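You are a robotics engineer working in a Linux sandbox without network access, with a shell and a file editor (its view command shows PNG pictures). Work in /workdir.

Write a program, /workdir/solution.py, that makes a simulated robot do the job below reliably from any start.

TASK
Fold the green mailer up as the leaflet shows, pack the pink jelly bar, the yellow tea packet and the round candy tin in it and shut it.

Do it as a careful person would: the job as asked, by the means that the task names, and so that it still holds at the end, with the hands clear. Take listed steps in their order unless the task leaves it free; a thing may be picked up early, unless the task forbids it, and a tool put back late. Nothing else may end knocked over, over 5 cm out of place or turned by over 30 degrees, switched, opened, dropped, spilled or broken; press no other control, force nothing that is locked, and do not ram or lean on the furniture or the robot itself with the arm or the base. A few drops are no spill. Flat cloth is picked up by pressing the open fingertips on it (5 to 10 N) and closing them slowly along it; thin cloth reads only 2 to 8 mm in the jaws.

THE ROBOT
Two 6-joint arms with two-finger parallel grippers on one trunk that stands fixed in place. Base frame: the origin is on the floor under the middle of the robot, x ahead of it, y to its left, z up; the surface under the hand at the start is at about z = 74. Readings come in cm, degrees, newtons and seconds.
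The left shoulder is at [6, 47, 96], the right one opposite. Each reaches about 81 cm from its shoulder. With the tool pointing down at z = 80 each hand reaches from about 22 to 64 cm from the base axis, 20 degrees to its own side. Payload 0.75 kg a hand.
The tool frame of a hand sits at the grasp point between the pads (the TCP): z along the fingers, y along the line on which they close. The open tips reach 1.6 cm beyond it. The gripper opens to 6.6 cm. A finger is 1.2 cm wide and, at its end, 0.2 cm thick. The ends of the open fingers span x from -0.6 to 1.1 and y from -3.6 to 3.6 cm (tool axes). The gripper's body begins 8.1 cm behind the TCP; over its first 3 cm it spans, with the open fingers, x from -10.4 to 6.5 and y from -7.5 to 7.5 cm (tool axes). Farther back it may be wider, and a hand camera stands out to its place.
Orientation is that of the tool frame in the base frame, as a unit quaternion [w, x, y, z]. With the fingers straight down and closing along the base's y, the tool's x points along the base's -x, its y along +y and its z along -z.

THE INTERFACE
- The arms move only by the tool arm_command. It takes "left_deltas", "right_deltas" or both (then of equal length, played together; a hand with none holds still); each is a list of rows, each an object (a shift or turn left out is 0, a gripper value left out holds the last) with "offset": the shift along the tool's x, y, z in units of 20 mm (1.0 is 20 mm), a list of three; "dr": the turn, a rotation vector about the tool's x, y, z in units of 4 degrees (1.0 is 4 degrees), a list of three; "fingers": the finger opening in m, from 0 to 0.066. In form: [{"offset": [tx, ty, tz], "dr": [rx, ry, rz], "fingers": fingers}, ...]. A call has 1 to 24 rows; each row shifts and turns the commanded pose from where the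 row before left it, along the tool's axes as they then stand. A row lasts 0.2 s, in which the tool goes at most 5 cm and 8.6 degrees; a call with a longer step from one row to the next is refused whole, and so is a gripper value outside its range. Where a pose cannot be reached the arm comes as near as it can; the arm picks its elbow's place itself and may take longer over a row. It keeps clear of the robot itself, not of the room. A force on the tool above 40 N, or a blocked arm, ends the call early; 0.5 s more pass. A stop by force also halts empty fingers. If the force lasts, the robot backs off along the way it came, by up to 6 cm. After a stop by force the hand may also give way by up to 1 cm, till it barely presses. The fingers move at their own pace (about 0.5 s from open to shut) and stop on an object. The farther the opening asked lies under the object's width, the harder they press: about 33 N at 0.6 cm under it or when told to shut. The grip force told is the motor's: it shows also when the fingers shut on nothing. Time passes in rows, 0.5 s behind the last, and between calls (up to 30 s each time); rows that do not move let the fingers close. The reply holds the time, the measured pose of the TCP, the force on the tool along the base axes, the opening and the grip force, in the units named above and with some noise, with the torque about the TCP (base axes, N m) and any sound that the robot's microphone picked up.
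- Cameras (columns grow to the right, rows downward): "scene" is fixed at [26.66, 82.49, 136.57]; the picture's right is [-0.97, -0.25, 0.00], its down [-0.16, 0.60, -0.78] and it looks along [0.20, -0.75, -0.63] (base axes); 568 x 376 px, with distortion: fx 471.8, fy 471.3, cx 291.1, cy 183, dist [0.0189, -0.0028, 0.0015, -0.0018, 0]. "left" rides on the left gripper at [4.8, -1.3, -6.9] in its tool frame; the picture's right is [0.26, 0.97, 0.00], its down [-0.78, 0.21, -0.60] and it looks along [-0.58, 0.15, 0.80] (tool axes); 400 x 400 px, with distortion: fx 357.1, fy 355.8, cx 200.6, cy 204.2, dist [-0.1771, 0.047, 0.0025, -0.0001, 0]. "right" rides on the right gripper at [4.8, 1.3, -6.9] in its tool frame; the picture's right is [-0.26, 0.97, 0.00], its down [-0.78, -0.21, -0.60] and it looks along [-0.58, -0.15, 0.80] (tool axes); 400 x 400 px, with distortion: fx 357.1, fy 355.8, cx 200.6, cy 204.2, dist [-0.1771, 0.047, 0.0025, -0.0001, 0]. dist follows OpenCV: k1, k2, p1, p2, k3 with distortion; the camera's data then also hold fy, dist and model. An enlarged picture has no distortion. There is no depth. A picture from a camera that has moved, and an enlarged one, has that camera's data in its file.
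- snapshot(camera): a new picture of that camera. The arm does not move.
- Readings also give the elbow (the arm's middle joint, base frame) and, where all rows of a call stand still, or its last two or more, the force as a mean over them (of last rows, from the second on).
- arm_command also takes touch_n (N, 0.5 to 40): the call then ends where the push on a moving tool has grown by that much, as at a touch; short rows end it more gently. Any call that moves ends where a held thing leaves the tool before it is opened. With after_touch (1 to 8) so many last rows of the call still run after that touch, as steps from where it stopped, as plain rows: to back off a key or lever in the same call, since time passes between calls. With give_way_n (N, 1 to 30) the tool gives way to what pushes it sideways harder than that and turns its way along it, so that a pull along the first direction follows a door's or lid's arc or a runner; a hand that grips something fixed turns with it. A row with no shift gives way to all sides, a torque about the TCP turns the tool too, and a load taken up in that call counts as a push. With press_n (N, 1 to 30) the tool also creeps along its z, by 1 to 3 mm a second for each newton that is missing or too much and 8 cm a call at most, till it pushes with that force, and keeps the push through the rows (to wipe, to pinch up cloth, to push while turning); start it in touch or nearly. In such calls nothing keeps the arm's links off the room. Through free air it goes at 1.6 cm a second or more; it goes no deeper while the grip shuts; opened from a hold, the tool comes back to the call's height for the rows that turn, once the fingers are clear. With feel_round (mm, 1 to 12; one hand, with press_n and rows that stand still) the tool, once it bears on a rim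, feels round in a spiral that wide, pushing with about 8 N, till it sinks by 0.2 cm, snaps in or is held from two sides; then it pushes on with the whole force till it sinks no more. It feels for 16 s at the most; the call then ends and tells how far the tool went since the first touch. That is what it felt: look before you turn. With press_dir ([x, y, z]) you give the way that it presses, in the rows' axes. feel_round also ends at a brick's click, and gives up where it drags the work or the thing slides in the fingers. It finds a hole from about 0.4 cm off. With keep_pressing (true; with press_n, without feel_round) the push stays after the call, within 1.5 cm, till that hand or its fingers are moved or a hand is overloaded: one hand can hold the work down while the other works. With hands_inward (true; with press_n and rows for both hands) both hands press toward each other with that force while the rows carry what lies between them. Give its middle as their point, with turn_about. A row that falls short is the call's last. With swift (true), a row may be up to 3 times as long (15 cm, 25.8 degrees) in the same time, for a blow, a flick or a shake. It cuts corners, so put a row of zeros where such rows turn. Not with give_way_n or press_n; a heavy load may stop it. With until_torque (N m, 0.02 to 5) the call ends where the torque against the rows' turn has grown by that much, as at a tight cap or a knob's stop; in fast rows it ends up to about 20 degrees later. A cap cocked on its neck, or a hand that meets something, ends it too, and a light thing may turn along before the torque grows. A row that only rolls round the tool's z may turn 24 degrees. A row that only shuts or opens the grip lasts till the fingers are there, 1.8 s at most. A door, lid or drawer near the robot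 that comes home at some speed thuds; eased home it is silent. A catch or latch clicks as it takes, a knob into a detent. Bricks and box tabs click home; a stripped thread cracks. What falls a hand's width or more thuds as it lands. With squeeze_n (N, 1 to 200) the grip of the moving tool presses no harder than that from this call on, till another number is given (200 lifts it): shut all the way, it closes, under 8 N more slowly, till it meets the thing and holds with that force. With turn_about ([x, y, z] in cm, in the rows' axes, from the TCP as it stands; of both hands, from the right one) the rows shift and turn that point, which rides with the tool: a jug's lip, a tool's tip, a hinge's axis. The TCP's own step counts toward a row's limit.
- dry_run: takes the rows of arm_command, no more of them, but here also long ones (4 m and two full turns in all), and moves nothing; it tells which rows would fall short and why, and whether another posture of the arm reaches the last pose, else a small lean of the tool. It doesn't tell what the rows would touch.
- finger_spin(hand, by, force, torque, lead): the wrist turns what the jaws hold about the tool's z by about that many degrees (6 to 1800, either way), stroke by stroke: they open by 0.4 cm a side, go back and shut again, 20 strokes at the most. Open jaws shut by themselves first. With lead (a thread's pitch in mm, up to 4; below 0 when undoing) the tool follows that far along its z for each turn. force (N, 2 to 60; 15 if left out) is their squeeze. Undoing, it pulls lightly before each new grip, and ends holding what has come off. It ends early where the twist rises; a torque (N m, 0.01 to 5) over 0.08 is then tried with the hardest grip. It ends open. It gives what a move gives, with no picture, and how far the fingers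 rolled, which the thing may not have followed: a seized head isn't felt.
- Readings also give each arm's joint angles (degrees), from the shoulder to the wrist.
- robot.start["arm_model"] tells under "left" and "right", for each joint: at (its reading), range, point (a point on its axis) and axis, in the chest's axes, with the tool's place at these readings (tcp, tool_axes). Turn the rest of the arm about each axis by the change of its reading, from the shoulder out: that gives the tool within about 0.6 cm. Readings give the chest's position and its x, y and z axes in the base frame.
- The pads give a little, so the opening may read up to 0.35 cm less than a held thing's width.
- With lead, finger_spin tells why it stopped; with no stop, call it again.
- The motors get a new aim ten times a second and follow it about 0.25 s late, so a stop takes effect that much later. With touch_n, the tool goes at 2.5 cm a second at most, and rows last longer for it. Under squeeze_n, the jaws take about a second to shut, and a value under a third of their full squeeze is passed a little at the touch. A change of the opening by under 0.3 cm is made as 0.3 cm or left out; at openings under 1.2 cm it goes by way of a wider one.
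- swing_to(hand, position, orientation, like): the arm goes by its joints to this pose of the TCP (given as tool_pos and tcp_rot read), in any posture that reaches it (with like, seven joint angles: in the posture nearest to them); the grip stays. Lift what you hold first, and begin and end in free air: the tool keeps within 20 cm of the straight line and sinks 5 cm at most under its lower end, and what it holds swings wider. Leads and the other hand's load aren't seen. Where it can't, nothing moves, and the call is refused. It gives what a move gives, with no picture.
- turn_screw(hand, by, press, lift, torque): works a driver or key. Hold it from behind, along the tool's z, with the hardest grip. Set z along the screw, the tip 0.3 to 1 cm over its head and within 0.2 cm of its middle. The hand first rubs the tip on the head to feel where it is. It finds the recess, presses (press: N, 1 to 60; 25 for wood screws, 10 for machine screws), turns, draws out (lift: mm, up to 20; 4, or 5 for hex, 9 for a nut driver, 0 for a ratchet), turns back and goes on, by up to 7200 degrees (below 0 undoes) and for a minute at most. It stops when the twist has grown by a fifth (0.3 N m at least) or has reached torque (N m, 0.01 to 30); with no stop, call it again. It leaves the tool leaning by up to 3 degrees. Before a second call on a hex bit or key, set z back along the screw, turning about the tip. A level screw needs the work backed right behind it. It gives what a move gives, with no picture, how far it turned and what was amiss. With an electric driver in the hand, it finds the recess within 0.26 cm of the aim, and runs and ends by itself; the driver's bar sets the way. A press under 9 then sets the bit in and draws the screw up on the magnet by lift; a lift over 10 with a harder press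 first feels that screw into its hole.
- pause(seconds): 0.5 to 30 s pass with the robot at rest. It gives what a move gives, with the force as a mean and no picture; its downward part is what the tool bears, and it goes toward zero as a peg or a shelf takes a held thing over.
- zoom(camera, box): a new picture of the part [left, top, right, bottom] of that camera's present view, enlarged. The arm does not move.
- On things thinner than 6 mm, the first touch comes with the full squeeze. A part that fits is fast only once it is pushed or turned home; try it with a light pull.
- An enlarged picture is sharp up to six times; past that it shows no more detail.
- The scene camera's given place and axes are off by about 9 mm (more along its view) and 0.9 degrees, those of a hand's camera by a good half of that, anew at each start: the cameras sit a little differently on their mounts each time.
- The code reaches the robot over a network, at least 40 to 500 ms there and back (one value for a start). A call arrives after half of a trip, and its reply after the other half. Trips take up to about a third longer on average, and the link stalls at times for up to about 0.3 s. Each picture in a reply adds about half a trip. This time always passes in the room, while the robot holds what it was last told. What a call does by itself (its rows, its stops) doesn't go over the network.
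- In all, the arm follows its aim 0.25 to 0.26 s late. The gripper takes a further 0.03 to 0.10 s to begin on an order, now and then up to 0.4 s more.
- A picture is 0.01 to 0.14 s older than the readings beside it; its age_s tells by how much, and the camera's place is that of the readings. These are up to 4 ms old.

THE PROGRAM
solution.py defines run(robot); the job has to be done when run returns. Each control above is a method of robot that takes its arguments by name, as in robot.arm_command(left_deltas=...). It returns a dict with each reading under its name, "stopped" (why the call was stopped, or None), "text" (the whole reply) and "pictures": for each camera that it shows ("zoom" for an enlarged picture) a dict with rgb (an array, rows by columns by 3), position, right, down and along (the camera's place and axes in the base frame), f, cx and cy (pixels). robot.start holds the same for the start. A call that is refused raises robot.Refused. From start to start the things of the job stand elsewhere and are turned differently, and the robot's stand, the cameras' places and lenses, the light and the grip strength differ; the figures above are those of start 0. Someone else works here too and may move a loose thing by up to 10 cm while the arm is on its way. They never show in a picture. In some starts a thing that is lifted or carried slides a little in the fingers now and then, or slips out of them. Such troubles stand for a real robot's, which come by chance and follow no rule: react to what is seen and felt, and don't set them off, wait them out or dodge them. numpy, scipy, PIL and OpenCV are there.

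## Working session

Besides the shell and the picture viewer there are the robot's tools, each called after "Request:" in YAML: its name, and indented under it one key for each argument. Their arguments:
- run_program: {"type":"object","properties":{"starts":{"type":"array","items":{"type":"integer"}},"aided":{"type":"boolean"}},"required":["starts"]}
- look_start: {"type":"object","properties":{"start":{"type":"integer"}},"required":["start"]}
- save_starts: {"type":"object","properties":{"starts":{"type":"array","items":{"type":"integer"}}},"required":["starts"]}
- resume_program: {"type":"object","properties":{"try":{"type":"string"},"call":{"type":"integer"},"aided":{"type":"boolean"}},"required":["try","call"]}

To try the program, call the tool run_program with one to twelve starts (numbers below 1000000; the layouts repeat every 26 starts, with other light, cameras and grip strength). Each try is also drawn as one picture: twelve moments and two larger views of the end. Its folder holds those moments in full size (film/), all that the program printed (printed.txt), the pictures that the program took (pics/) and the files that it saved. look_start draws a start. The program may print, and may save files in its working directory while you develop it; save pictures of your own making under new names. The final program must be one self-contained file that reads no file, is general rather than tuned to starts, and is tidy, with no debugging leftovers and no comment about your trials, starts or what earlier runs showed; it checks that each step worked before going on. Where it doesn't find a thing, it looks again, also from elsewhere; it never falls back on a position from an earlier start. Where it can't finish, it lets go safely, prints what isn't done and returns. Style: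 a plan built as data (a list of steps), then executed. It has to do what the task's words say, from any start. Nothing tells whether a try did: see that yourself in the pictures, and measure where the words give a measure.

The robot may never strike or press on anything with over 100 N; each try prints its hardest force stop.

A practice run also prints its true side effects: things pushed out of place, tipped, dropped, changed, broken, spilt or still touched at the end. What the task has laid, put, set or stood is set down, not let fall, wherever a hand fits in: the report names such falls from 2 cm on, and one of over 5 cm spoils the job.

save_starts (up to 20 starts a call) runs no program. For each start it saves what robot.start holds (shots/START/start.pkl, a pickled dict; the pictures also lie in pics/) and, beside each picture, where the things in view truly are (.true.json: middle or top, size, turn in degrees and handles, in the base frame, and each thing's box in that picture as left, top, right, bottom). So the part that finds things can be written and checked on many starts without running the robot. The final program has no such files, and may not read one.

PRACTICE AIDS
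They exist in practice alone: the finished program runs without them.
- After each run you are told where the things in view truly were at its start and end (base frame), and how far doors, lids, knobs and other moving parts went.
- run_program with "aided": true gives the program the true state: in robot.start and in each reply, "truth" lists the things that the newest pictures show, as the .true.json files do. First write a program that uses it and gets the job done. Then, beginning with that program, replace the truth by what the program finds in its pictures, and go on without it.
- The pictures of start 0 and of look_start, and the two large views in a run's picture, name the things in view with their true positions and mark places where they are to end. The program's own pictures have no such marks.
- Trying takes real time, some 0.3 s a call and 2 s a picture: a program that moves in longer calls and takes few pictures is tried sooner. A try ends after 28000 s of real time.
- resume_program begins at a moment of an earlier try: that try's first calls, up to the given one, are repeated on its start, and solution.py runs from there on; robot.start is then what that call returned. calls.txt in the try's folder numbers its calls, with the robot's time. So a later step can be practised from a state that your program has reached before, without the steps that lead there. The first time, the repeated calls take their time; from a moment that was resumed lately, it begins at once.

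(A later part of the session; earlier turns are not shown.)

```bash
cd /workdir; cat src/model.py src/dev.py src/ops.py src/x_7.py
```

```text
# The mailer's frame: origin on the table under the middle of its floor, x toward the lid, y to the left.
CARD = 0.3


def mirrored(half):
    return half + [(x, -y) for x, y in reversed(half)]


def mailer_panels():
    """name -> (parent, a point of the crease, the direction away from it, outline) in the flat blank."""
    notch = [(-10.75 + np.cos(a), np.sin(a)) for a in np.linspace(np.pi / 2, 0.2, 5)]
    corner = [(23.9 + 2 * np.cos(a), 4.7 + 2 * np.sin(a)) for a in np.linspace(0, np.pi / 2, 6)]
    ear = [(5.35, 8.0), (10.55, 8.0), (10.4, 10.2), (8.95, 12.5), (5.75, 12.5), (5.35, 12.1)]
    wing = [(11.15, 7.2), (20.0, 7.2), (18.3, 11.85), (15.2, 11.85), (13.6, 10.85), (12.3, 9.7), (11.5, 8.5)]
    panels = {
        "floor": (None, (0, 0), (0, 0), mirrored([(5.15, 8.33), (-5.15, 8.33)])),
        "front": ("floor", (-5.15, 0), (-1, 0), mirrored([(-5.15, 8.0), (-10.75, 8.0)] + notch)),
        "back": ("floor", (5.15, 0), (1, 0), mirrored([(10.95, 8.0), (5.15, 8.0)])),
        "lid": ("back", (10.95, 0), (1, 0), mirrored([(20.8, 7.2), (10.95, 7.2)])),
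        "flap": ("lid", (20.8, 0), (1, 0), mirrored(corner + [(20.8, 6.7)])),
    }
    for side, s in (("left", 1), ("right", -1)):
        for name, parent, crease, outline in (
                ("front ear", "front", 8.0, [(-x, y) for x, y in ear]),
                ("back ear", "back", 8.0, ear),
                ("wing", "lid", 7.2, wing),
                ("outer", "floor", 8.33, [(-5.2, 8.33), (5.2, 8.33), (5.2, 14.13), (-5.2, 14.13)]),
                ("top", side + " outer", 14.13, [(-4.8, 14.13), (4.8, 14.13), (4.8, 14.79), (-4.8, 14.79)]),
                ("inner", side + " top", 14.79, [(-4.8, 14.79), (4.8, 14.79), (4.5, 20.25), (-4.5, 20.25)])):
            panels[f"{side} {name}"] = (parent, (0, s * crease), (0, s), [(x, s * y) for x, y in outline])
    return panels


PANELS = mailer_panels()
NAMES = list(PANELS)
SLOTS = [[(x, s * y) for x, y in ((-1.05, 7.3), (1.05, 7.3), (1.05, 7.75), (-1.05, 7.75))] for s in (1, -1)]
GRID, GRID_ORIGIN = 40, np.array([-12.0, -22.0])


def panel_chart():
    """The flat blank as a raster of panel numbers (-1: no card)."""
    chart = np.full((44 * GRID, 40 * GRID), -1, np.int16)
    shapes = [(PANELS[name][3], k) for k, name in enumerate(NAMES)] + [(slot, -1) for slot in SLOTS]
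    for outline, number in shapes:
        cv2.fillPoly(chart, [np.round((np.array(outline) - GRID_ORIGIN) * GRID).astype(np.int32)], number)
    return chart


CHART = panel_chart()


def panel_at(xy):
    cell = np.round((np.nan_to_num(xy) - GRID_ORIGIN) * GRID)
    return CHART[np.clip(cell[..., 1], 0, CHART.shape[0] - 1).astype(int), np.clip(cell[..., 0], 0, CHART.shape[1] - 1).astype(int)]


def edge_samples(spacing=0.35):
    """Points on the blank's cut edges: panel number, place, outward direction."""
    found = []
    for outline, number in [(PANELS[name][3], k) for k, name in enumerate(NAMES)] + [(slot, 0) for slot in SLOTS]:
        corners = np.array(outline)
        for a, b in zip(corners, np.roll(corners, -1, axis=0)):
            count = int(round(np.linalg.norm(b - a) / spacing))
            for t in (np.arange(count) + 0.5) / max(count, 1):
                point, normal = a + (b - a) * t, unit([b[1] - a[1], a[0] - b[0]])
                for outward in (normal, -normal):
                    if panel_at(point + 0.07 * outward) < 0 and panel_at(point - 0.07 * outward) == number:
                        found.append([number, *point, *outward])
    found = np.array(found)
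    return found[:, 0].astype(int), found[:, 1:3], found[:, 3:5]


EDGE_PANEL, EDGE_POINT, EDGE_OUT = edge_samples()


def panel_frames(folds, base=np.eye(4)):
    """For each panel, the transform from the flat blank to its place with these folds (degrees)."""
    frames = {"floor": base}
    for name, (parent, crease, away, _) in PANELS.items():
        if parent:
            R = rot(np.array([away[1], -away[0], 0.0]) * np.radians(folds.get(name, 0.0)))
            pivot = np.array([*crease, CARD / 2])
            frames[name] = frames[parent] @ frame(R, pivot - R @ pivot)
    return frames


def cast(frames, origin, rays):
    """For each ray: how far (in ray lengths) it goes before it meets card, and whether that is a green face."""
    depth, green = np.full(len(rays), np.inf), np.zeros(len(rays), bool)
    for number, name in enumerate(NAMES):
        T = frames[name]
        o, d = T[:3, :3].T @ (origin - T[:3, 3]), rays @ T[:3, :3]
        rise = np.where(np.abs(d[:, 2]) < 1e-6, 1e-6, d[:, 2])
        levels = np.linspace(CARD, 0, 4) if o[2] > CARD / 2 else np.linspace(0, CARD, 4)
        for k, level in enumerate(levels):
            t = (level - o[2]) / rise
            hit = (t > 0) & (t < depth) & (panel_at(o[:2] + t[:, None] * d[:, :2]) == number)
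            depth[hit], green[hit] = t[hit], k == 0
    return depth, green


def cuboid(x, y, z):
    return np.array([[a, b, c] for a in x for b in y for c in z], float)


TIP = np.array([0.25, 0.0, 1.6])


def hand_hulls(hand, opening):
    """The gripper as convex parts (corner points in the tool's frame)."""
    half = opening / 2
    sections = [(1.6, (-0.35, 0.85), (0.0, 0.2)), (-3.6, (-2.3, 2.0), (0.4, 2.45)), (-5.3, (-2.9, 2.6), (0.55, 2.55)),
                (-7.0, (-1.9, 1.9), (0.6, 2.55))]
    finger = np.vstack([cuboid(x, (half + y[0], half + y[1]), [z]) for z, x, y in sections])
    side = -1.4 if hand == "left" else 1.4
    return [finger, finger * [1, -1, 1], cuboid((-2, 2), (-7.5, 7.5), (-6.9, -9.5)),
            cuboid((-3.6, 3.3), (-3, 3), (-8.3, -20)), cuboid((2, 6.5), (side - 1.2, side + 1.2), (-6.5, -8.8)),
            np.vstack([cuboid([x], (-2.2, 2.2), [z]) for x, z in ((-10.2, -8.1), (-11.7, -10.6), (-7.5, -13), (-3.6, -12.5), (-6.3, -10))])]


import pickle
LOG = []
LOCAL = False


class Spy:
    """Development only: records every call."""
    def __init__(self, robot):
        self.r = robot
        self.start = robot.start
        self.Refused = robot.Refused
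        self.last = robot.start
        self.n = 0

    def __getattr__(self, name):
        def call(**kw):
            r = getattr(self.r, name)(**kw)
            self.n += 1
            if name != 'dry_run': self.last = r
            if LOCAL: return r
            with open('text.txt', 'a') as f: print('---', self.n, name, {k: (len(v) if k.endswith('deltas') else v) for k, v in kw.items()}, r.get('stopped'), '\n' + r['text'], file=f)
            return r
        return call


def truth_box(truth):
    th = {t['name']: t for t in truth}
    m = th['green mailer']
    a = np.radians(m['yaw'] + 90)
    return frame(rz(a), [m['centre'][0], m['centre'][1], TABLE_Z])


def angles(truth):
    return {t['name'][13:]: t['now'] for t in truth if 'now' in t}


def say(*a):
    with open('log.txt', 'a') as f:
        print(*a, file=f)


def fine_box(truth):
    P = []; Q = []
    ref = {'back wall': (5.15, 0), 'front wall': (-5.15, 0)}
    for n, s in (('left', 1), ('right', -1)):
        ref.update({n + ' outer wall': (0, s * 8.33)})
    for t in truth:
        if t['name'][13:] in ref: P.append(ref[t['name'][13:]]); Q.append(t['pivot'][:2])
    if len(P) < 3:
        return truth_box(truth)
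    P = np.array(P); Q = np.array(Q); p = P - P.mean(0); q = Q - Q.mean(0)
    a = np.arctan2((p[:, 0] * q[:, 1] - p[:, 1] * q[:, 0]).sum(), (p * q).sum())
    return frame(rz(a), [*(Q.mean(0) - rz(a)[:2, :2] @ P.mean(0)), 74])


def brief(truth):
    m = [t for t in truth if t['name'] == 'green mailer']
    s = ' '.join(''.join(w[0] for w in k.split()) + f'={v:.0f}' for k, v in sorted(angles(truth).items()) if abs(v) >= 1)
    return (f"{m[0]['centre']} {m[0]['yaw']} t{m[0]['tilt']} " if m else '') + s


def zoom_at(robot, cam, p, size):
    d = np.array(p) - cam['position']; z = d @ cam['along']
    u = cam['cx'] + cam['f'] * d @ cam['right'] / z; v = cam['cy'] + cam['f'] * d @ cam['down'] / z
    w = size / 2 * cam['f'] / z
    return robot.zoom(camera='scene', box=[int(max(u - w, 0)), int(max(v - w * .66, 0)), int(min(u + w, 568)), int(min(v + w * .66, 376))])


def at(point, R, tip=TIP):
    return frame(R, np.asarray(point, float) - R @ tip)


class Lab:
    """Development only: moves in the mailer's true frame, with saved state for resuming."""
    OFFSETS = {6: ([-0.2, -0.6, 0.6, 0.3, -0.2, 1.9], [-0.1, -0.3, 0.4, 1, -0.6, 2.3]),
               1: ([-0.2, 0.8, -1.1, 0.7, 1.4, -2.0], [-1.6, -0.3, 0.1, 4.8, 0.4, 2.4])}

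    def __init__(self, robot, start, resume=None):
        np.set_printoptions(precision=2, suppress=True, linewidth=200)
        self.robot = robot = Spy(robot)
        self.A = A = Arms(robot)
        self.states = {}; self.key = {}
        if resume and not LOCAL:
            self.states = pickle.load(open(f'/workdir/runs/{resume[0]}/state.pkl', 'rb'))
            self.cam, self.B, arms, self.key = self.states[resume[1]]
            robot.n = resume[1]
            for h in HANDS:
                A[h].aim, A[h].way, A[h].trim, A[h].opening, A[h].offset, A[h].goal = arms[h]
        else:
            self.cam = {k: v for k, v in robot.start['pictures']['scene'].items() if k != 'rgb'}
            self.B = fine_box(robot.start['truth'])
            if LOCAL: start = None
            for h, o in zip(HANDS, self.OFFSETS.get(start, ([0] * 6, [0] * 6))): A[h].offset = np.radians(o)
            for h in HANDS: A.swing(h, frame(A[h].pose[:3, :3], A[h].pose[:3, 3] + [0, 0, 1.0]))

    def save(self):
        A = self.A
        if LOCAL: return
        self.states[self.robot.n] = (self.cam, self.B, {h: (A[h].aim.copy(), A[h].way.copy(), A[h].trim.copy(), A[h].opening, A[h].offset, A[h].goal) for h in HANDS}, dict(self.key))
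        pickle.dump(self.states, open('state.pkl', 'wb'))

    def box(self):
        self.B = fine_box(self.robot.last['truth']); return self.B

    def log(self, hands, tag=''):
        self.save()
        r = self.robot.last; out = []
        for h in hands:
            w = self.A[h].width / 2; T = inverse(self.B) @ self.A[h].true
            out += [h[0], apply(T, [0.25, w, 1.6 if LOCAL else 1.78]), apply(T, [0.25, -w, 1.6 if LOCAL else 1.78]) if w > .05 else '', f'w{2*w:.2f}/{r[h + "_gripper_force"]:.0f}', np.round(self.A[h].force).astype(int)]
        say(self.robot.n, r['time'], tag, *out, brief(r['truth']), r.get('touch', ''), 'CLICK' if 'click' in r['text'] else '')
        if LOCAL and tag != 'swing': self.robot.r.snap(f'{self.robot.n} {tag}')

    def go(self, poses, opening=None, step=1.0, turn=7, tag='', **kw):
        paths = {}
        for h, ps in poses.items():
            cur = self.A[h].true if kw.pop('from_true', True) else self.goal[h]; paths[h] = []
            for T in ps:
                T = self.B @ T; paths[h] += line(cur, T, step, turn); cur = T
        self.A.play(paths, opening, **kw)
        self.log(list(poses), tag)

    def rows(self, poses, opening=None, tag='', **kw):
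        self.A.play({h: [self.B @ T for T in ps] for h, ps in poses.items()}, opening, **kw)
        self.log(list(poses), tag)

    def grip(self, h, w, n=1, **kw):
        self.A[h].opening = w
        self.A.take(self.robot.arm_command(**{h + '_deltas': [{'fingers': w / 100}] * n}, **kw)); self.log([h], 'grip')

    def swing(self, h, T):
        self.A.swing(h, self.B @ T); self.log([h], 'swing')

    def zoom(self, p, size=30):
        r = zoom_at(self.robot, self.cam, apply(self.B, p), size); self.save()
        return r

    def keys(self, moves, step=1.5, turn=7.5, tag='', grip=None, **kw):
        """moves: hand -> list of keys (X, Y, z, roll, leanX, leanY, opening, finger, press), from the hand's last key."""
        paths, opens, pushes = {}, {}, {}
        for h, ks in moves.items():
            out = []
            for k in map(full, ks):
                a = self.key[h]
                n = int(max(np.linalg.norm(k[:3] - a[:3]) / step, gap(keypose(a), keypose(k))[1] / turn, np.abs(k[3] - a[3]) / turn, abs(k[6] - a[6]) / 1.6, np.abs(k[8:] - a[8:]).max() / 7)) + 1
                out += [a + (k - a) * (i + 1) / n for i in range(n)]; self.key[h] = k
            paths[h] = [self.B @ keypose(k) for k in out]; opens[h] = [k[6] for k in out] if grip is None else grip
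            pushes[h] = [(apply(self.B, k[:3]), self.B[:3, :3] @ [k[9], k[10], -k[8]]) for k in out]
        self.A.play(paths, opens, pushes, **kw)
        self.log(list(moves), tag)

    def travel(self, goals, tag='to', lift=0):
        paths, opens = {}, {}
        for h, k in goals.items():
            arm = self.A[h]; k = full(k); self.key[h] = k
            T1 = self.B @ keypose(k); q0 = arm.q + arm.offset; q1 = arm.kin.solve(T1)
            if q1 is None: raise Trouble(f'{h} cannot reach {k}')
            T0 = arm.kin.pose(q0); fine = [arm.kin.pose(q0 + (q1 - q0) * t) for t in np.linspace(0, 1, 21)]
            g = np.array([gap(a, b) for a, b in zip(fine, fine[1:])])
            n = int(max(g[:, 0].max() * 20 / 4, g[:, 1].max() * 20 / 7.8, lift)) + 2
            paths[h] = []
            for t in (np.arange(n) + 1) / n:
                R = arm.kin.pose(q0 + (q1 - q0) * t)[:3, :3]
                paths[h].append(frame(R, T0[:3, 3] + (T1[:3, 3] - T0[:3, 3]) * t + UP * lift * abs(np.sin(np.pi * t)) ** .7 * (t < 1)))
            opens[h] = k[6]
            if LOCAL and np.abs(q1[[3, 5]]).max() > 2.8: say('near limit', h, np.degrees(q1))
        self.A.play(paths, opens, free=True)
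        self.log(list(goals), tag)


def full(k):
    return np.r_[np.array(k, float), np.zeros(11 - len(k))]


def keypose(k):
    return at(k[:3], tool_axes(k[3], k[4:6]), TIP + [0, k[7] * k[6] / 2, 0 if LOCAL else 0.18])


def mirror(k, s):
    return full(k) * [1, s, 1, s, 1, s, 1, s, 1, 1, s]


def arc(centre, r, a):
    return centre[0] + r * np.cos(np.radians(a)), centre[1] + r * np.sin(np.radians(a))


def over(k, z=2.5):
    k = full(k); k[2] += z; k[8:] = 0
    return k


def drag(L, goal):
    h = 'left'
    L.box()
    k = [1, 2, 0.3, 0, 0, 0, 6.6, 0, 10]
    L.travel({h: over(k)})
    L.keys({h: [over(k, 0), k]}, step=0.8, tag='down')
    G = frame(rz(np.radians(goal[2])), [goal[0], goal[1], 74]); T = keypose(L.key[h])
    path = line(L.B @ T, G @ T, 1.2, 4)
    L.A.play({h: path}, None, {h: [(apply(P, TIP), -10 * UP) for P in path]}); L.log([h], 'drag')
    L.B = G
    L.keys({h: [over(k, 0), over(k)]}, tag='up')
    d, a = gap(L.box(), G)
    if d > 1.2 or a > 4: drag(L, goal)


def lever(L, edge, inward, roll, finger, margin, top=50, press=20):
    h = 'left'; A = L.A; inward = np.array(inward)
    def K(z, tau, w, f=0): return [*(edge + inward * (3.3 + w / 2 - margin)), z, roll, *(inward * tau), w, finger, f]
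    L.box()
    L.travel({h: K(2.0, -2.2, 6.6)}, lift=2)
    L.keys({h: [K(0.3, -2.2, 6.6), K(0.3, -2.2, 6.6, press)]}, step=0.8, tag='down')
    L.keys({h: [K(0.3, -2.2, 6.6, press + 0.3 * i) for i in range(5)]}, grip=3.5, rest=False, squeeze_n=9, tag='squeeze')
    w = A[h].width
    L.key[h] = full(K(0.3, -2.2, w, press))
    L.keys({h: [K(0.3, top, w, press)]}, turn=6, grip=3.5, rest=False, tag='tilt')
    L.keys({h: [K(1.0, top, 6.6), K(5, top - 10, 6.6)]}, step=1.5, tag='off', squeeze_n=200)


def wall(sign, r, a, Y, roll=0, lean=(0, 55), w=6.6, finger=1):
    X, z = arc((5.15, 0.15), r, a)
    return [sign * X, Y, z, roll, *lean, w, finger]


def rehold(L, h, k, height=1.5, tag='hold'):
    L.keys({h: [over(L.key[h], 0), over(L.key[h], height), over(k, height), over(k, 0), k]}, step=1.5, tag=tag)


def front_over(L):
    L.box()
    hold = [3.5, -3, 0.3, 90, 0, -40, 0, 0, 20]
    fr = lambda Y, r, a, lean=(4, 0), w=6.6, dz=0, f=0: np.array(wall(-1, r, a, Y, -90, (-lean[0], lean[1]), w, -1) + [f * np.sin(np.radians(a)), f * np.cos(np.radians(a))]) + [0, 0, dz, 0, 0, 0, 0, 0, 0, 0]
    start = [-11.3, 6, 1.0, -90, -4, 0, 6.6, -1]
    L.travel({'right': over(hold), 'left': over(start, 3.5)}, lift=3)
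    L.keys({'right': [over(hold, 0), hold], 'left': [start]}, step=0.8, tag='hold')
    L.keys({'left': [[-10, 6, 1.2, -90, -4, 0, 6.6, -1], [-9, 6, 2.3, -90, -4, 0, 6.6, -1], [-7.5, 6, 3.3, -90, -4, 6, 6.6, -1], fr(6, 4, 90, (4, 15), 5)]}, step=1.2, tag='front 90')
    L.keys({'left': [fr(6, 4.2, a, (4, 22), 3.5) for a in range(104, 165, 15)]}, step=1.2, tag='front 180')
    L.keys({'left': [fr(6, 4.5, 130, (4, 22), 3.5), fr(6, 5, 95, (4, 22), 3.5), fr(6, 8, 85, (4, 22), 3.5), fr(10, 10, 90, (4, 22), 3.5)]}, step=2, tag='off')


def lid_up(L):
    L.box()
    rehold(L, 'right', [-2.3, -5.5, 0.3, 90, 0, -35, 0, 0, 18])
    lid = lambda Y, r, a: wall(1, r, a, Y, max(30 - a * 1.1, -95), (-27 + min(a, 60) * 0.45, 47 + min(a, 60) * 0.15))
    low = lambda Y: [16.2, Y, 0, 30, -27, 47, 6.6, 1, 1]
    L.travel({'left': over(low(13))}, lift=4)
    L.keys({'left': [over(low(13), 0), low(13)]}, step=0.8, tag='down')
    L.box()
    L.keys({'left': [low(5.3)]}, step=1, tag='under')
    L.keys({'left': [lid(5.3, 11, 8), lid(5.3, 11, 18)] + [lid(5.3, 11, a) for a in (32, 48, 63, 75, 86)]}, step=2, tag='lift')
    L.keys({'left': [lid(5.3, 11, a) for a in (70, 55, 36)]}, step=3, tag='back')
    hold = [1, -15.3, 0.3, 0, 0, -30, 0, 0, 25]
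    L.keys({'right': [over(L.key['right'], 0), over(L.key['right'], 1.5), [1, -12, 3, 90, 0, -30, 0, 0], over(hold), over(hold, 0), hold]}, step=2, tag='hold')
    L.box()
    L.keys({'left': [lid(5.3, 11, a) for a in range(50, 111, 15)]}, step=2, tag='lid 110')
    L.keys({'left': [lid(5.3, 11, a) for a in (122, 134, 146)]}, step=2, tag='lid 146')
    L.keys({'left': [lid(5.3, 11, a) for a in (125, 105, 85, 68)] + [lid(16, 11, 68)]}, step=3, tag='off')


def lid_over(L):
    lid = lambda Y, r, a, lean: wall(1, r, a, Y, -60, lean, 0, 0)
    L.box()
    L.travel({'left': lid(14, 5.5, 55, (35, 35))}, lift=3)
    L.keys({'left': [lid(3, 5.5, 55, (35, 35))] + [lid(3, 5.2, a, (35, 35)) for a in range(70, 116, 15)]}, step=1.5, tag='back 115')
    L.keys({'left': [lid(3, 5.2, 130, (30, 28)), lid(3, 5.2, 145, (28, 22)), lid(3, 5.2, 158, (25, 20))]}, step=1, tag='back 160')
    L.keys({'left': [lid(3, 5.2, 130, (30, 28)), lid(3, 5.2, 100, (35, 35)), lid(3, 5.5, 65, (35, 35)), lid(15, 7, 65, (35, 35))]}, step=2, tag='off')
    L.keys({'right': [over(L.key['right'], 0), over(L.key['right'], 8)]}, step=2, tag='off')
def run(robot):
    L = Lab(robot, 6)
    if not LOCAL:
        drag(L, (33, 20, -20))
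        lever(L, (16.7, 11.85), (0, -1), 0, -1, 0.6, 42)
        lever(L, (-10.75, 5.5), (1, 0), -90, 1, 0.35, 50)
    front_over(L)
    L.zoom([0, 0, 3], 40)
    lid_up(L)
    L.zoom([0, 0, 8], 45)
```

```bash
cd /workdir; cat runs/016_start6/log.txt; cat runs/016_start6/calls.txt; ls runs/016_start6; cat localsim.py
```

```text
3 5.0 to l [0.98 5.19 2.68] [ 0.96 -1.4   2.68] w6.59/0 [ 1 -1  2] [32.1, 3.1, 74.1] -98.0 t0   
4 7.5 down l [0.82 5.34 0.31] [ 0.8  -1.25  0.31] w6.59/0 [ 2 -3 14] [32.1, 3.1, 74.1] -98.0 t0   
5 11.6 drag l [ 0.51 21.53  0.2 ] [-0.88 15.09  0.26] w6.59/0 [ 6 -8  4] [32.8, 17.0, 74.1] -109.0 t0   
6 13.7 up l [0.93 5.38 2.49] [ 0.94 -1.21  2.48] w6.59/0 [ 5 -4 -6] [33.0, 17.4, 74.2] -110.0 t0   
7 15.4 to l [1.01 5.33 2.94] [ 1.   -1.26  2.95] w6.59/0 [-3  3  2] [33.0, 17.4, 74.2] -110.0 t0   
8 17.9 down l [0.88 5.29 0.3 ] [ 0.9  -1.3   0.28] w6.59/0 [ 3 -2 12] [33.0, 17.4, 74.1] -110.0 t0   
9 19.8 drag l [-0.01  7.43  0.31] [-0.06  0.88  0.36] w6.55/0 [-3 -4  8] [32.9, 19.0, 74.1] -110.0 t0   
10 21.9 up l [0.95 5.4  2.56] [ 0.98 -1.19  2.57] w6.59/0 [ 3 -3 -4] [32.9, 19.0, 74.1] -110.0 t0   
11 24.6 to l [16.67 12.53  1.84] [16.67  5.94  2.1 ] w6.59/0 [-5  2  2] [32.9, 19.0, 74.1] -110.0 t0   
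12 27.1 down l [16.36 12.62  0.09] [16.4   6.04  0.31] w6.59/0 [-2  0 23] [33.0, 19.0, 74.2] -110.0 t0   
13 28.9 squeeze l [16.39 12.04  0.11] [16.39  6.01  0.32] w6.03/6 [-2 -5 26] [33.0, 19.0, 74.2] -110.0 t0   
1 0.9 s swing_to
2 1.9 s swing_to
3 5.0 s arm_command
4 7.5 s arm_command
5 11.6 s arm_command
6 13.7 s arm_command
7 15.4 s arm_command
8 17.9 s arm_command
9 19.8 s arm_command
10 21.9 s arm_command
11 24.6 s arm_command
12 27.1 s arm_command
13 28.9 s arm_command
14 31.1 s arm_command
calls.txt
film
film.png
log.txt
pics
printed.txt
solution.py
state.pkl
text.txt
"""My own rough model of the cell, for designing motions."""
import mujoco, pickle, json, time, copy
import numpy as np, cv2
from scipy.spatial import ConvexHull
from scipy.spatial.transform import Rotation
_g = {}
exec(''.join(open(f'/workdir/src/{n}.py').read() for n in ['arm', 'model']), _g)
globals().update({k: v for k, v in _g.items() if not k.startswith('__')})
KP = np.array([150, 265, 227, 30, 37, 10.4]); KV = KP * np.array([.13, .1, .1, .15, .15, .12])
TRUTHNAME = {'front': 'front wall', 'back': 'back wall', 'lid': 'lid', 'flap': 'flap'}
for s in ('left', 'right'):
    TRUTHNAME.update({s + ' front ear': s + ' front ear', s + ' back ear': s + ' back ear', s + ' wing': s + ' lid wing', s + ' outer': s + ' outer wall', s + ' top': s + ' wall top', s + ' inner': s + ' inner wall'})
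ITEMS = {'pink jelly bar': (8, 3.4, 1.8), 'yellow tea packet': (6.6, 4.4, 1.8), 'round candy tin': (5, 5, 1.8)}
PAR = dict(my=0.0077, mu=0.55, mut=0.4, muc=0.4, dens=0.05, latch=8, lock=False, lo=-60, hi=178, backyield=12)
def f3(v): return ' '.join(f'{x:.6g}' for x in np.ravel(v))
def quat(R): x, y, z, w = Rotation.from_matrix(R).as_quat(); return [w, x, y, z]
def crease_len(n):
    _, c, a, o = PANELS[n]; o = np.array(o); on = o[np.abs((o - c) @ a) < 0.01]
    return np.ptp(on @ np.array([a[1], -a[0]]))
def restof(m): return np.interp(m, [0, 16, 40, 96, 138, 180], [0, 0, 17, 47, 74, 100])

class Refused(Exception): pass

class Sim:
    Refused = Refused
    def __init__(self, start, pose=None, folds=None, offsets=None, verbose=False, **par):
        self.par = P = dict(PAR, **par); self.verbose = verbose
        st = pickle.load(open(f'/workdir/shots/{start}/start.pkl', 'rb')); self.st = st
        T = {}
        for c in ('left', 'right', 'scene'):
            for t in json.load(open(f'/workdir/shots/{start}/pics/000_{c}.true.json'))['things']: T[t['name']] = t
        m = T['green mailer']; pose = pose or (*m['centre'][:2], m['yaw'] + 90)
        self.kin = {h: Kinematics(h, st) for h in HANDS}
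        self.offsets = offsets or {h: np.zeros(6) for h in HANDS}
        meshes = []; self.hull = {}
        def mesh(name, pts, extra):
            meshes.append(f'<mesh name="{name}" vertex="{f3(np.array(pts) / 100)}"/>'); self.hull[name] = np.array(pts, float)
            return f'<geom name="{name}" type="mesh" mesh="{name}" {extra}/>'
        def panel(n):
            par_, c, a, o = PANELS[n]; o = np.array(o, float)
            if n == 'front': o = np.array([(-5.15, 8), (-10.75, 8), (-10.75, -8), (-5.15, -8)])
            if 'ear' in n: o[:, 0] = np.sign(o[:, 0]) * np.maximum(np.abs(o[:, 0]), 5.75)
            area = ConvexHull(o).volume
            g = mesh(n, [[x, y, z] for x, y in o for z in (0, CARD)], f'mass="{area * P["dens"] / 1000}" friction="{P["muc"]}" contype="1" conaffinity="15"')
            j = '<freejoint name="floor"/>' if not par_ else f'<joint name="{n}" pos="{f3([c[0] / 100, c[1] / 100, .0015])}" axis="{a[1]} {-a[0]} 0" range="{np.radians(P["lo"])} {np.radians(P["hi"])}" armature="{2e-5}" damping="{4e-4 * crease_len(n) / 5}"/>'
            at_ = f'pos="{f3([pose[0] / 100, pose[1] / 100, .7401])}" quat="{f3(quat(rz(np.radians(pose[2]))))}"' if not par_ else ''
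            return f'<body name="{n}" {at_}>{j}{g}' + ''.join(panel(k) for k in NAMES if PANELS[k][0] == n) + '</body>'
        def arm(h):
            K = self.kin[h]; H = hand_hulls(h, 0); L = h[0].upper()
            ct = 'contype="2" conaffinity="13"' if h == 'left' else 'contype="4" conaffinity="11"'
            ex = f'mass="0.08" friction="{P["mu"]}" priority="1" condim="4" {ct}'
            def J(k, ax): return f'<joint name="{h}{k}" axis="{ax}" armature="{[.2, .395, .383, .05, .05, .02][k]}" damping="{KV[k]}" solreffriction="0.005 1" solimpfriction="0.99 0.999 0.001"/>'
            I = '<inertial pos="0 0 0" mass="0.5" diaginertia=".003 .003 .003"/>'
            up = ry(K.kink) @ UP * K.upper / 100
            names = ['rail', 'body', 'cam', 'd405']
            parts = ''.join(mesh(f'{L}.{n}', H[2 + i], ex) for i, n in enumerate(names))
            fing = ''.join(f'<body name="{L}.f{i}" gravcomp="1"><joint name="{h}f{i}" type="slide" axis="0 {s} 0" range="0 0.034" armature="0.3" damping="50"/>{mesh(f"{L}.f{i}", H[i], ex)}</body>' for i, s in ((0, 1), (1, -1)))
            fore = mesh(f'{L}.fore', cuboid((0, K.fore + 3), (-3, 3), (-2.5, 2.5)), ex)
            return (f'<body name="{h}0" gravcomp="1" pos="{f3(K.shoulder / 100)}">{I}{J(0, "0 0 1")}<body gravcomp="1">{I}{J(1, "0 1 0")}'
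                    f'<body gravcomp="1" pos="{f3(up)}" quat="{f3(quat(ry(-np.pi / 2)))}">{I}{J(2, "0 1 0")}<body name="{L}.fore" gravcomp="1">{I}{J(3, "1 0 0")}{fore}'
                    f'<body gravcomp="1" pos="{K.fore / 100} 0 0">{I}{J(4, "0 1 0")}<body gravcomp="1">{I}{J(5, "1 0 0")}'
                    f'<body name="{L}.tool" gravcomp="1" pos="{K.wrist / 100} 0 0" quat="{f3(quat(ry(np.pi / 2)))}">{parts}{fing}</body></body></body></body></body></body></body>')
        things = ''
        b = T.get('preserves board') or T.get('pink jelly bar'); self.board = b
        def thing(name, c, yaw, pts, mass):
            return f'<body name="{name}" pos="{f3(np.array(c) / 100)}" quat="{f3(quat(rz(np.radians(yaw))))}"><freejoint/>' + mesh(name, pts, f'mass="{mass}" friction="0.5" contype="8" conaffinity="15"') + '</body>'
        things += thing('preserves board', [*b['centre'][:2], 74.45], b['yaw'], cuboid((-6, 6), (-12.5, 12.5), (-.45, .45)), .15)
        for k, (n, s) in enumerate(ITEMS.items()):
            t = T.get(n) or {'centre': [*(np.array(b['centre'][:2]) + rz(np.radians(b['yaw']))[:2, 1] * 8 * [0, 1, -1][k]), 75.8], 'yaw': b['yaw']}
            pts = cuboid((-s[0] / 2, s[0] / 2), (-s[1] / 2, s[1] / 2), (-.9, .9)) if k < 2 else [[2.5 * np.cos(a), 2.5 * np.sin(a), z] for a in np.arange(24) * np.pi / 12 for z in (-.9, .9)]
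            things += thing(n, t['centre'], t['yaw'], pts, .03)
        world = arm('left') + arm('right') + panel('floor') + things
        world += mesh('platform', cuboid((0, 17.3), (-60, 60), (74.6, 83.3)), 'contype="8" conaffinity="6"')
        world += mesh('leaflet', [[x, y, z] for y in (-15, 45) for x, z in ((max(59.3, pose[0] + 26.3), 74), (max(59.3, pose[0] + 26.3) + 20, 104), (105, 74))], 'contype="8" conaffinity="7"')
        eq = ''.join(f'<joint joint1="{h}f0" joint2="{h}f1" solref="0.004 1"/>' for h in HANDS)
        eq += ''.join(f'<connect name="{s} tab" body1="{s} inner" body2="floor" anchor="0 {sg * .2025} .0015" active="false" solref="0.01 1"/>' for s, sg in (('left', 1), ('right', -1)))
        act = ''.join(f'<position name="{h}{k}" joint="{h}{k}" kp="{KP[k]}"/>' for h in HANDS for k in range(6)) + ''.join(f'<position name="{h}g" joint="{h}f0" kp="22000" forcerange="-66 66"/>' for h in HANDS)
        xml = f'''<mujoco><compiler angle="radian"/><option timestep="0.002" integrator="implicitfast" cone="elliptic" impratio="20"><flag multiccd="enable"/></option>
        <default><geom solref="0.004 1" solimp="0.98 0.995 0.001"/></default><asset>{"".join(meshes)}</asset>
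        <worldbody><geom name="table" type="plane" size="2 2 .1" pos="0 0 .74" friction="{P["mut"]}" contype="8" conaffinity="15"/>{world}</worldbody><equality>{eq}</equality><actuator>{act}</actuator></mujoco>'''
        self.m = M = mujoco.MjModel.from_xml_string(xml); self.d = D = mujoco.MjData(M)
        self.jq = {h: np.array([M.joint(f'{h}{k}').qposadr[0] for k in range(6)]) for h in HANDS}
        self.jv = {h: np.array([M.joint(f'{h}{k}').dofadr[0] for k in range(6)]) for h in HANDS}
        self.hq = np.array([M.joint(n).qposadr[0] for n in NAMES[1:]]); self.hj = np.array([M.joint(n).id for n in NAMES[1:]])
        self.my = np.array([crease_len(n) for n in NAMES[1:]]) * P['my']
        self.rest = np.zeros(len(self.hq)); self.top = np.zeros(len(self.hq))
        for n, v in (folds or {}).items():
            k = NAMES.index(n) - 1; now, top = v if np.ndim(v) else (restof(v), v)
            D.qpos[self.hq[k]] = np.radians(now); self.top[k] = top; self.rest[k] = restof(top)
        self.aim, self.goal, self.w, self.wgoal, self.squeeze, self.hist = {}, {}, {}, {}, {}, []
        for h in HANDS:
            q = self.kin[h].joints(st[h + '_joint angles']); D.qpos[self.jq[h]] = q + self.offsets[h]
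            self.aim[h] = self.kin[h].pose(q); self.goal[h] = q; self.w[h] = self.wgoal[h] = 6.6; self.squeeze[h] = 200
            for i in (0, 1): D.qpos[M.joint(f'{h}f{i}').qposadr[0]] = .033
        self.filt = {h: np.zeros(3) for h in HANDS}; self.touch = {}; self.frames = []; self.clicks = []; self.film = None
        mujoco.mj_forward(M, D); self.advance(0.3)
        self.start = dict(self.reply(), arm_model=st['arm_model'], pictures=st['pictures']); self.start['chest position'] = st['chest position']

    def creases(self):
        a = np.degrees(self.d.qpos[self.hq]); self.top = np.maximum(self.top, a)
        span = np.maximum(self.top - restof(self.top), 16)
        self.rest = np.clip(self.rest, a - span, a + np.where(self.top > 16, self.par['backyield'], 16))
        self.m.qpos_spring[self.hq] = np.radians(self.rest); self.m.jnt_stiffness[self.hj] = self.my / np.radians(span)

    def latch(self):
        M, D = self.m, self.d
        for s, sg in (('left', 1), ('right', -1)):
            e = M.equality(s + ' tab').id
            if not D.eq_active[e]:
                p = apply(inverse(self.body('floor')) @ self.body(s + ' inner'), [0, sg * 20.25, .15])
                if abs(sg * p[1] - 7.67) < .12 and p[2] < .75:
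                    M.eq_data[e, 3:6] = np.array([0, sg * 7.67, .49]) / 100; D.eq_active[e] = 1; self.clicks.append(s)

    def advance(self, seconds, path=None):
        M, D = self.m, self.d; f6 = np.zeros(6)
        n = int(round(seconds / 0.02)); q0 = dict(self.goal)
        for k in range(n):
            for h in (path or {}): self.goal[h] = q0[h] + (path[h] - q0[h]) * (k + 1) / n
            self.hist = self.hist[-6:] + [(dict(self.goal), dict(self.wgoal))]
            goal, wgoal = self.hist[0]
            for i, h in enumerate(HANDS):
                K = self.kin[h]; reach = np.hypot(*(K.links(goal[h])[1] - K.shoulder)[:2])
                up = np.radians([0.2, -0.15, 0.12, 0.2, 0.2, 0.2]); dn = np.radians([-0.18, -0.1 - 0.044 * reach, -0.7, -0.18, -0.33, -0.22])
                D.ctrl[6 * i:6 * i + 6] = goal[h] + self.offsets[h] - (up + dn) / 2
                M.dof_frictionloss[self.jv[h]] = KP * (up - dn) / 2 * self.par.get('fric', 1)
                rate = 0.26 if self.squeeze[h] >= 100 or wgoal[h] > self.w[h] else (0.13 if self.squeeze[h] >= 8 else 0.035)
                self.w[h] += np.clip(wgoal[h] - self.w[h], -rate, rate)
                self.w[h] = max(self.w[h], self.width(h) - 0.7)
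                D.ctrl[12 + i] = self.w[h] / 200 - (0.003 if wgoal[h] <= 0 and self.w[h] <= 0 else 0); M.actuator_forcerange[12 + i, 0] = -2 * min(self.squeeze[h], 33)
            for _ in range(2):
                self.creases(); mujoco.mj_step(M, D, 5)
            self.latch()
            if k % 2 == 0:
                for h in HANDS: self.filt[h] = .7 * self.filt[h] + .3 * self.rawforce(h)
            if k % 3 == 0:
                acc = {}
                for c in range(D.ncon):
                    a, b = sorted((M.geom(D.contact[c].geom1).name, M.geom(D.contact[c].geom2).name))
                    if a[1] == '.' or (a != 'table' and b != 'table'):
                        mujoco.mj_contactForce(M, D, c, f6); acc[a, b] = acc.get((a, b), 0) + f6[0]
                for p, f in acc.items(): self.touch[p] = max(self.touch.get(p, 0), f)
            if self.film and D.time >= self.film[0]:
                self.film[0] = D.time + self.film[1]; self.snap()

    def snap(self, tag=''): self.frames.append((f'{self.d.time:.1f} {tag}', self.d.xpos.copy(), self.d.xmat.copy()))
    def body(self, n): b = self.d.body(n); return frame(b.xmat.reshape(3, 3).copy(), b.xpos * 100)
    def width(self, h): return sum(self.d.qpos[self.m.joint(f'{h}f{i}').qposadr[0]] for i in (0, 1)) * 100
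    def folds(self): return dict(zip(NAMES[1:], np.degrees(self.d.qpos[self.hq])))
    def rawforce(self, h):
        M, D = self.m, self.d; f6 = np.zeros(6); F = np.zeros(3); L = h[0].upper() + '.'
        for c in range(D.ncon):
            k = D.contact[c]; sg = M.geom(k.geom2).name.startswith(L) * 1 - M.geom(k.geom1).name.startswith(L) * 1
            if sg: mujoco.mj_contactForce(M, D, c, f6); F += sg * k.frame.reshape(3, 3).T @ f6[:3]
        return F

    def force(self, h): return self.filt[h]

    def truth(self):
        F = self.body('floor'); yaw = np.degrees(np.arctan2(F[1, 0], F[0, 0])); f = self.folds()
        out = [{'name': 'green mailer', 'centre': np.round(apply(F, [0, 0, .15]), 2).tolist(), 'yaw': round(yaw - 90, 1), 'tilt': int(np.degrees(np.arccos(min(F[2, 2], 1))))}]
        for n in NAMES[1:]:
            out.append({'name': 'green mailer ' + TRUTHNAME[n], 'now': f[n], 'pivot': apply(self.body(n), [*PANELS[n][1], .15]).tolist()})
        for n in list(ITEMS) + ['preserves board']:
            T = self.body(n); out.append({'name': n, 'centre': T[:3, 3].round(2).tolist(), 'yaw': np.degrees(np.arctan2(T[1, 0], T[0, 0])), 'size': ITEMS.get(n, (12, 25, .9))})
        return out

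    def reply(self, stopped=None, text=''):
        r = {'time': round(self.d.time, 1), 'stopped': stopped, 'pictures': {}, 'truth': self.truth()}
        for i, h in enumerate(HANDS):
            K = self.kin[h]; q = self.d.qpos[self.jq[h]] - self.offsets[h]; T = K.pose(q)
            r.update({h + '_tool_pos': T[:3, 3].tolist(), h + '_tcp_rot': quat(T[:3, :3]), h + '_joint angles': np.insert(np.degrees(q) * K.sense, 2, 0).tolist(),
                      h + '_gripper_width': round(max(self.width(h), 0), 2), h + '_force': self.force(h).tolist(), h + '_gripper_force': max(-self.d.actuator_force[12 + i] / 2, 0)})
        r['text'] = text + ' '.join('sound: a click' for _ in self.clicks); self.clicks = []
        r['touch'] = ' '.join(f'{a}|{b}:{f:.0f}' if f >= 1 else f'{a}|{b}' for (a, b), f in sorted(self.touch.items()) if f > (0.05 if a[1] == '.' else 0.6) and 'preserves board' not in (a, b) or (f > .05 and a[1] == '.') or (f > .05 and (a in NAMES or b in NAMES) and 'preserves board' in (a, b))).replace('left ', 'l').replace('right ', 'r'); self.touch = {}
        return r

    def blocked(self, h, T, w):
        q = self.kin[h].solve(T)
        if q is None: print(h, 'beyond reach'); return True
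        if np.abs(q[[3, 5]]).max() > np.radians(175) or q[4] > np.radians(125): print(h, 'joint limit', np.degrees(q)); return True
        for n, hull in enumerate(hand_hulls(h, w)):
            p = apply(T, hull); p = (p[:, None] + (p[None] - p[:, None]) * np.linspace(0, 1, 9)[:, None, None, None]).reshape(-1, 3)
            if ((p[:, 0] < 17.8) & (p[:, 2] < 83.8)).any(): print(h, 'keep-out', n, p[p[:, 2] < 83.8][:, 0].min()); return True
        return False

    def arm_command(self, left_deltas=None, right_deltas=None, squeeze_n=None, **kw):
        rows = {h: r for h, r in (('left', left_deltas), ('right', right_deltas)) if r}
        assert all(1 <= len(r) <= 24 for r in rows.values()) and len({len(r) for r in rows.values()}) == 1
        self.advance(0.16)
        for h in rows:
            if squeeze_n: self.squeeze[h] = squeeze_n
        text = ''
        for k in range(len(next(iter(rows.values())))):
            path = {}; still = True
            for h in rows:
                r = rows[h][k]; o = np.array(r.get('offset', [0, 0, 0])) * 2.; dr = np.array(r.get('dr', [0, 0, 0])) * 4.
                if np.linalg.norm(o) > 5.01 or np.linalg.norm(dr) > (24.01 if np.abs(dr[:2]).max() < 1e-6 and not o.any() else 8.61) or not 0 <= r.get('fingers', 0) <= .066: raise Refused('step')
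                T = self.aim[h] @ frame(rot(np.radians(dr)), o); w = r.get('fingers', self.wgoal[h] / 100) * 100
                if self.blocked(h, T, w): text = f'{h} hand out of reach: row {k + 1}'; break
                still &= not (o.any() or dr.any()) and w != self.wgoal[h]
                self.aim[h] = T; self.wgoal[h] = w; path[h] = self.kin[h].solve(T)
            if text: break
            self.advance(0.8 if still else 0.2, path)
            if max(np.linalg.norm(self.force(h)) for h in rows) > 48 and k > 0:
                for h in rows: self.goal[h] = self.d.qpos[self.jq[h]] - self.offsets[h]; self.aim[h] = self.kin[h].pose(self.goal[h])
                self.advance(0.5); return self.reply('force above 40 N')
        self.advance(0.66)
        return self.reply(None, text)

    def swing_to(self, hand, position, orientation, like=None):
        w, x, y, z = orientation; T = frame(Rotation.from_quat([x, y, z, w]).as_matrix(), position)
        if self.blocked(hand, T, self.wgoal[hand]): raise Refused('swing')
        q = self.kin[hand].solve(T); self.aim[hand] = T
        self.advance(max(1.0, np.abs(q - self.goal[hand]).max() * 1.2), {hand: q}); self.advance(0.8)
        return self.reply()

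    def pause(self, seconds): self.advance(seconds); return self.reply()
    def zoom(self, camera, box): self.snap('zoom'); return self.reply()
    def snapshot(self, camera): return self.reply()

    def draw(self, frames=None, views=((200, 35),), centre=None, span=34, size=(330, 260), cols=None, path='/workdir/v/a.png'):
        if frames is None: frames = self.frames or [('', self.d.xpos, self.d.xmat)]
        if not hasattr(self, 'faces'):
            self.faces = {}
            for n, p in self.hull.items():
                H = ConvexHull(p); eq = np.round(H.equations, 4); self.faces[n] = [(e[:3], p[np.unique(H.simplices[(eq == e).all(1)])]) for e in np.unique(eq, axis=0)]
        ims = []
        for az, el in views:
            for tag, xp, xm in frames:
                fb = self.m.body('floor').id; F = xm[fb].reshape(3, 3); c = xp[fb] * 100 + F @ (np.array(centre if centre is not None else (0, 0, 6.)))
                a, e = np.radians(az) + np.arctan2(F[1, 0], F[0, 0]), np.radians(el); toward = np.array([np.cos(a) * np.cos(e), np.sin(a) * np.cos(e), np.sin(e)])
                right = np.array([-np.sin(a), np.cos(a), 0]); down = np.cross(right, toward); s = size[0] / span
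                im = np.full((size[1], size[0], 3), 225, np.uint8); Z = np.full(size[::-1], -1e9); U, V = np.meshgrid(np.arange(size[0]), np.arange(size[1]))
                for n, faces in self.faces.items():
                    if n in ('leaflet',) or (n == 'platform' and np.cos(a) < -.3) or n.endswith('.fore'): continue
                    b = self.m.geom(n).bodyid[0]; R = xm[b].reshape(3, 3); o = xp[b] * 100
                    for nrm, p in faces:
                        N = R @ nrm
                        if N @ toward < 1e-3: continue
                        w = p @ R.T + o - c; uv = np.c_[w @ right, w @ down] * s + np.array(size) / 2
                        if (uv.max(0) < 0).any() or (uv.min(0) > size).any(): continue
                        hullpx = cv2.convexHull(np.round(np.clip(uv, -3000, 3000) * 4).astype(np.int32))
                        mask = np.zeros(size[::-1], np.uint8); cv2.fillConvexPoly(mask, hullpx, 1, shift=2); cv2.polylines(mask, [hullpx], True, 2, shift=2); k = mask > 0
                        z = np.clip((N @ w[0] - (N @ right) * (U[k] - size[0] / 2) / s - (N @ down) * (V[k] - size[1] / 2) / s) / (N @ toward), (w @ toward).min(), (w @ toward).max())
                        col = {'L': (90, 110, 200), 'R': (200, 100, 90)}[n[0]] if n[1] == '.' else ((70, 170, 90) if nrm[2] > .5 else (170, 200, 120)) if n in NAMES else {'pink': (240, 130, 190), 'yell': (240, 220, 60), 'roun': (250, 250, 250), 'pres': (200, 160, 110)}.get(n[:4], (120, 120, 120))
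                        sh = (0.6 + 0.4 * abs(N @ unit(toward + UP + .5 * right))) * np.where(mask[k] == 2, .55, 1)
                        win = z > Z[k]; idx = (V[k][win], U[k][win]); Z[idx] = z[win]; im[idx] = np.array(col) * sh[win, None]
                cv2.putText(im, tag, (3, 14), 0, .45, (0, 0, 0), 1); im[:, -1] = 0; im[-1] = 0; ims.append(im)
        cols = cols or min(len(frames), 5)
        W = np.zeros((size[1] * ((len(ims) + cols - 1) // cols), size[0] * cols, 3), np.uint8)
        for k, i in enumerate(ims): W[size[1] * (k // cols):size[1] * (k // cols + 1), size[0] * (k % cols):size[0] * (k % cols + 1)] = i
        cv2.imwrite(path, W[..., ::-1])

def load(name, base=('arm', 'motion', 'model', 'vision', 'dev')):
    g = {}
    exec(compile(''.join(open(f'/workdir/src/{n}.py').read() for n in list(base) + name.split()), 'prog', 'exec'), g)
    g['say'] = lambda *a: print(*a); g['LOCAL'] = True
    return g
```

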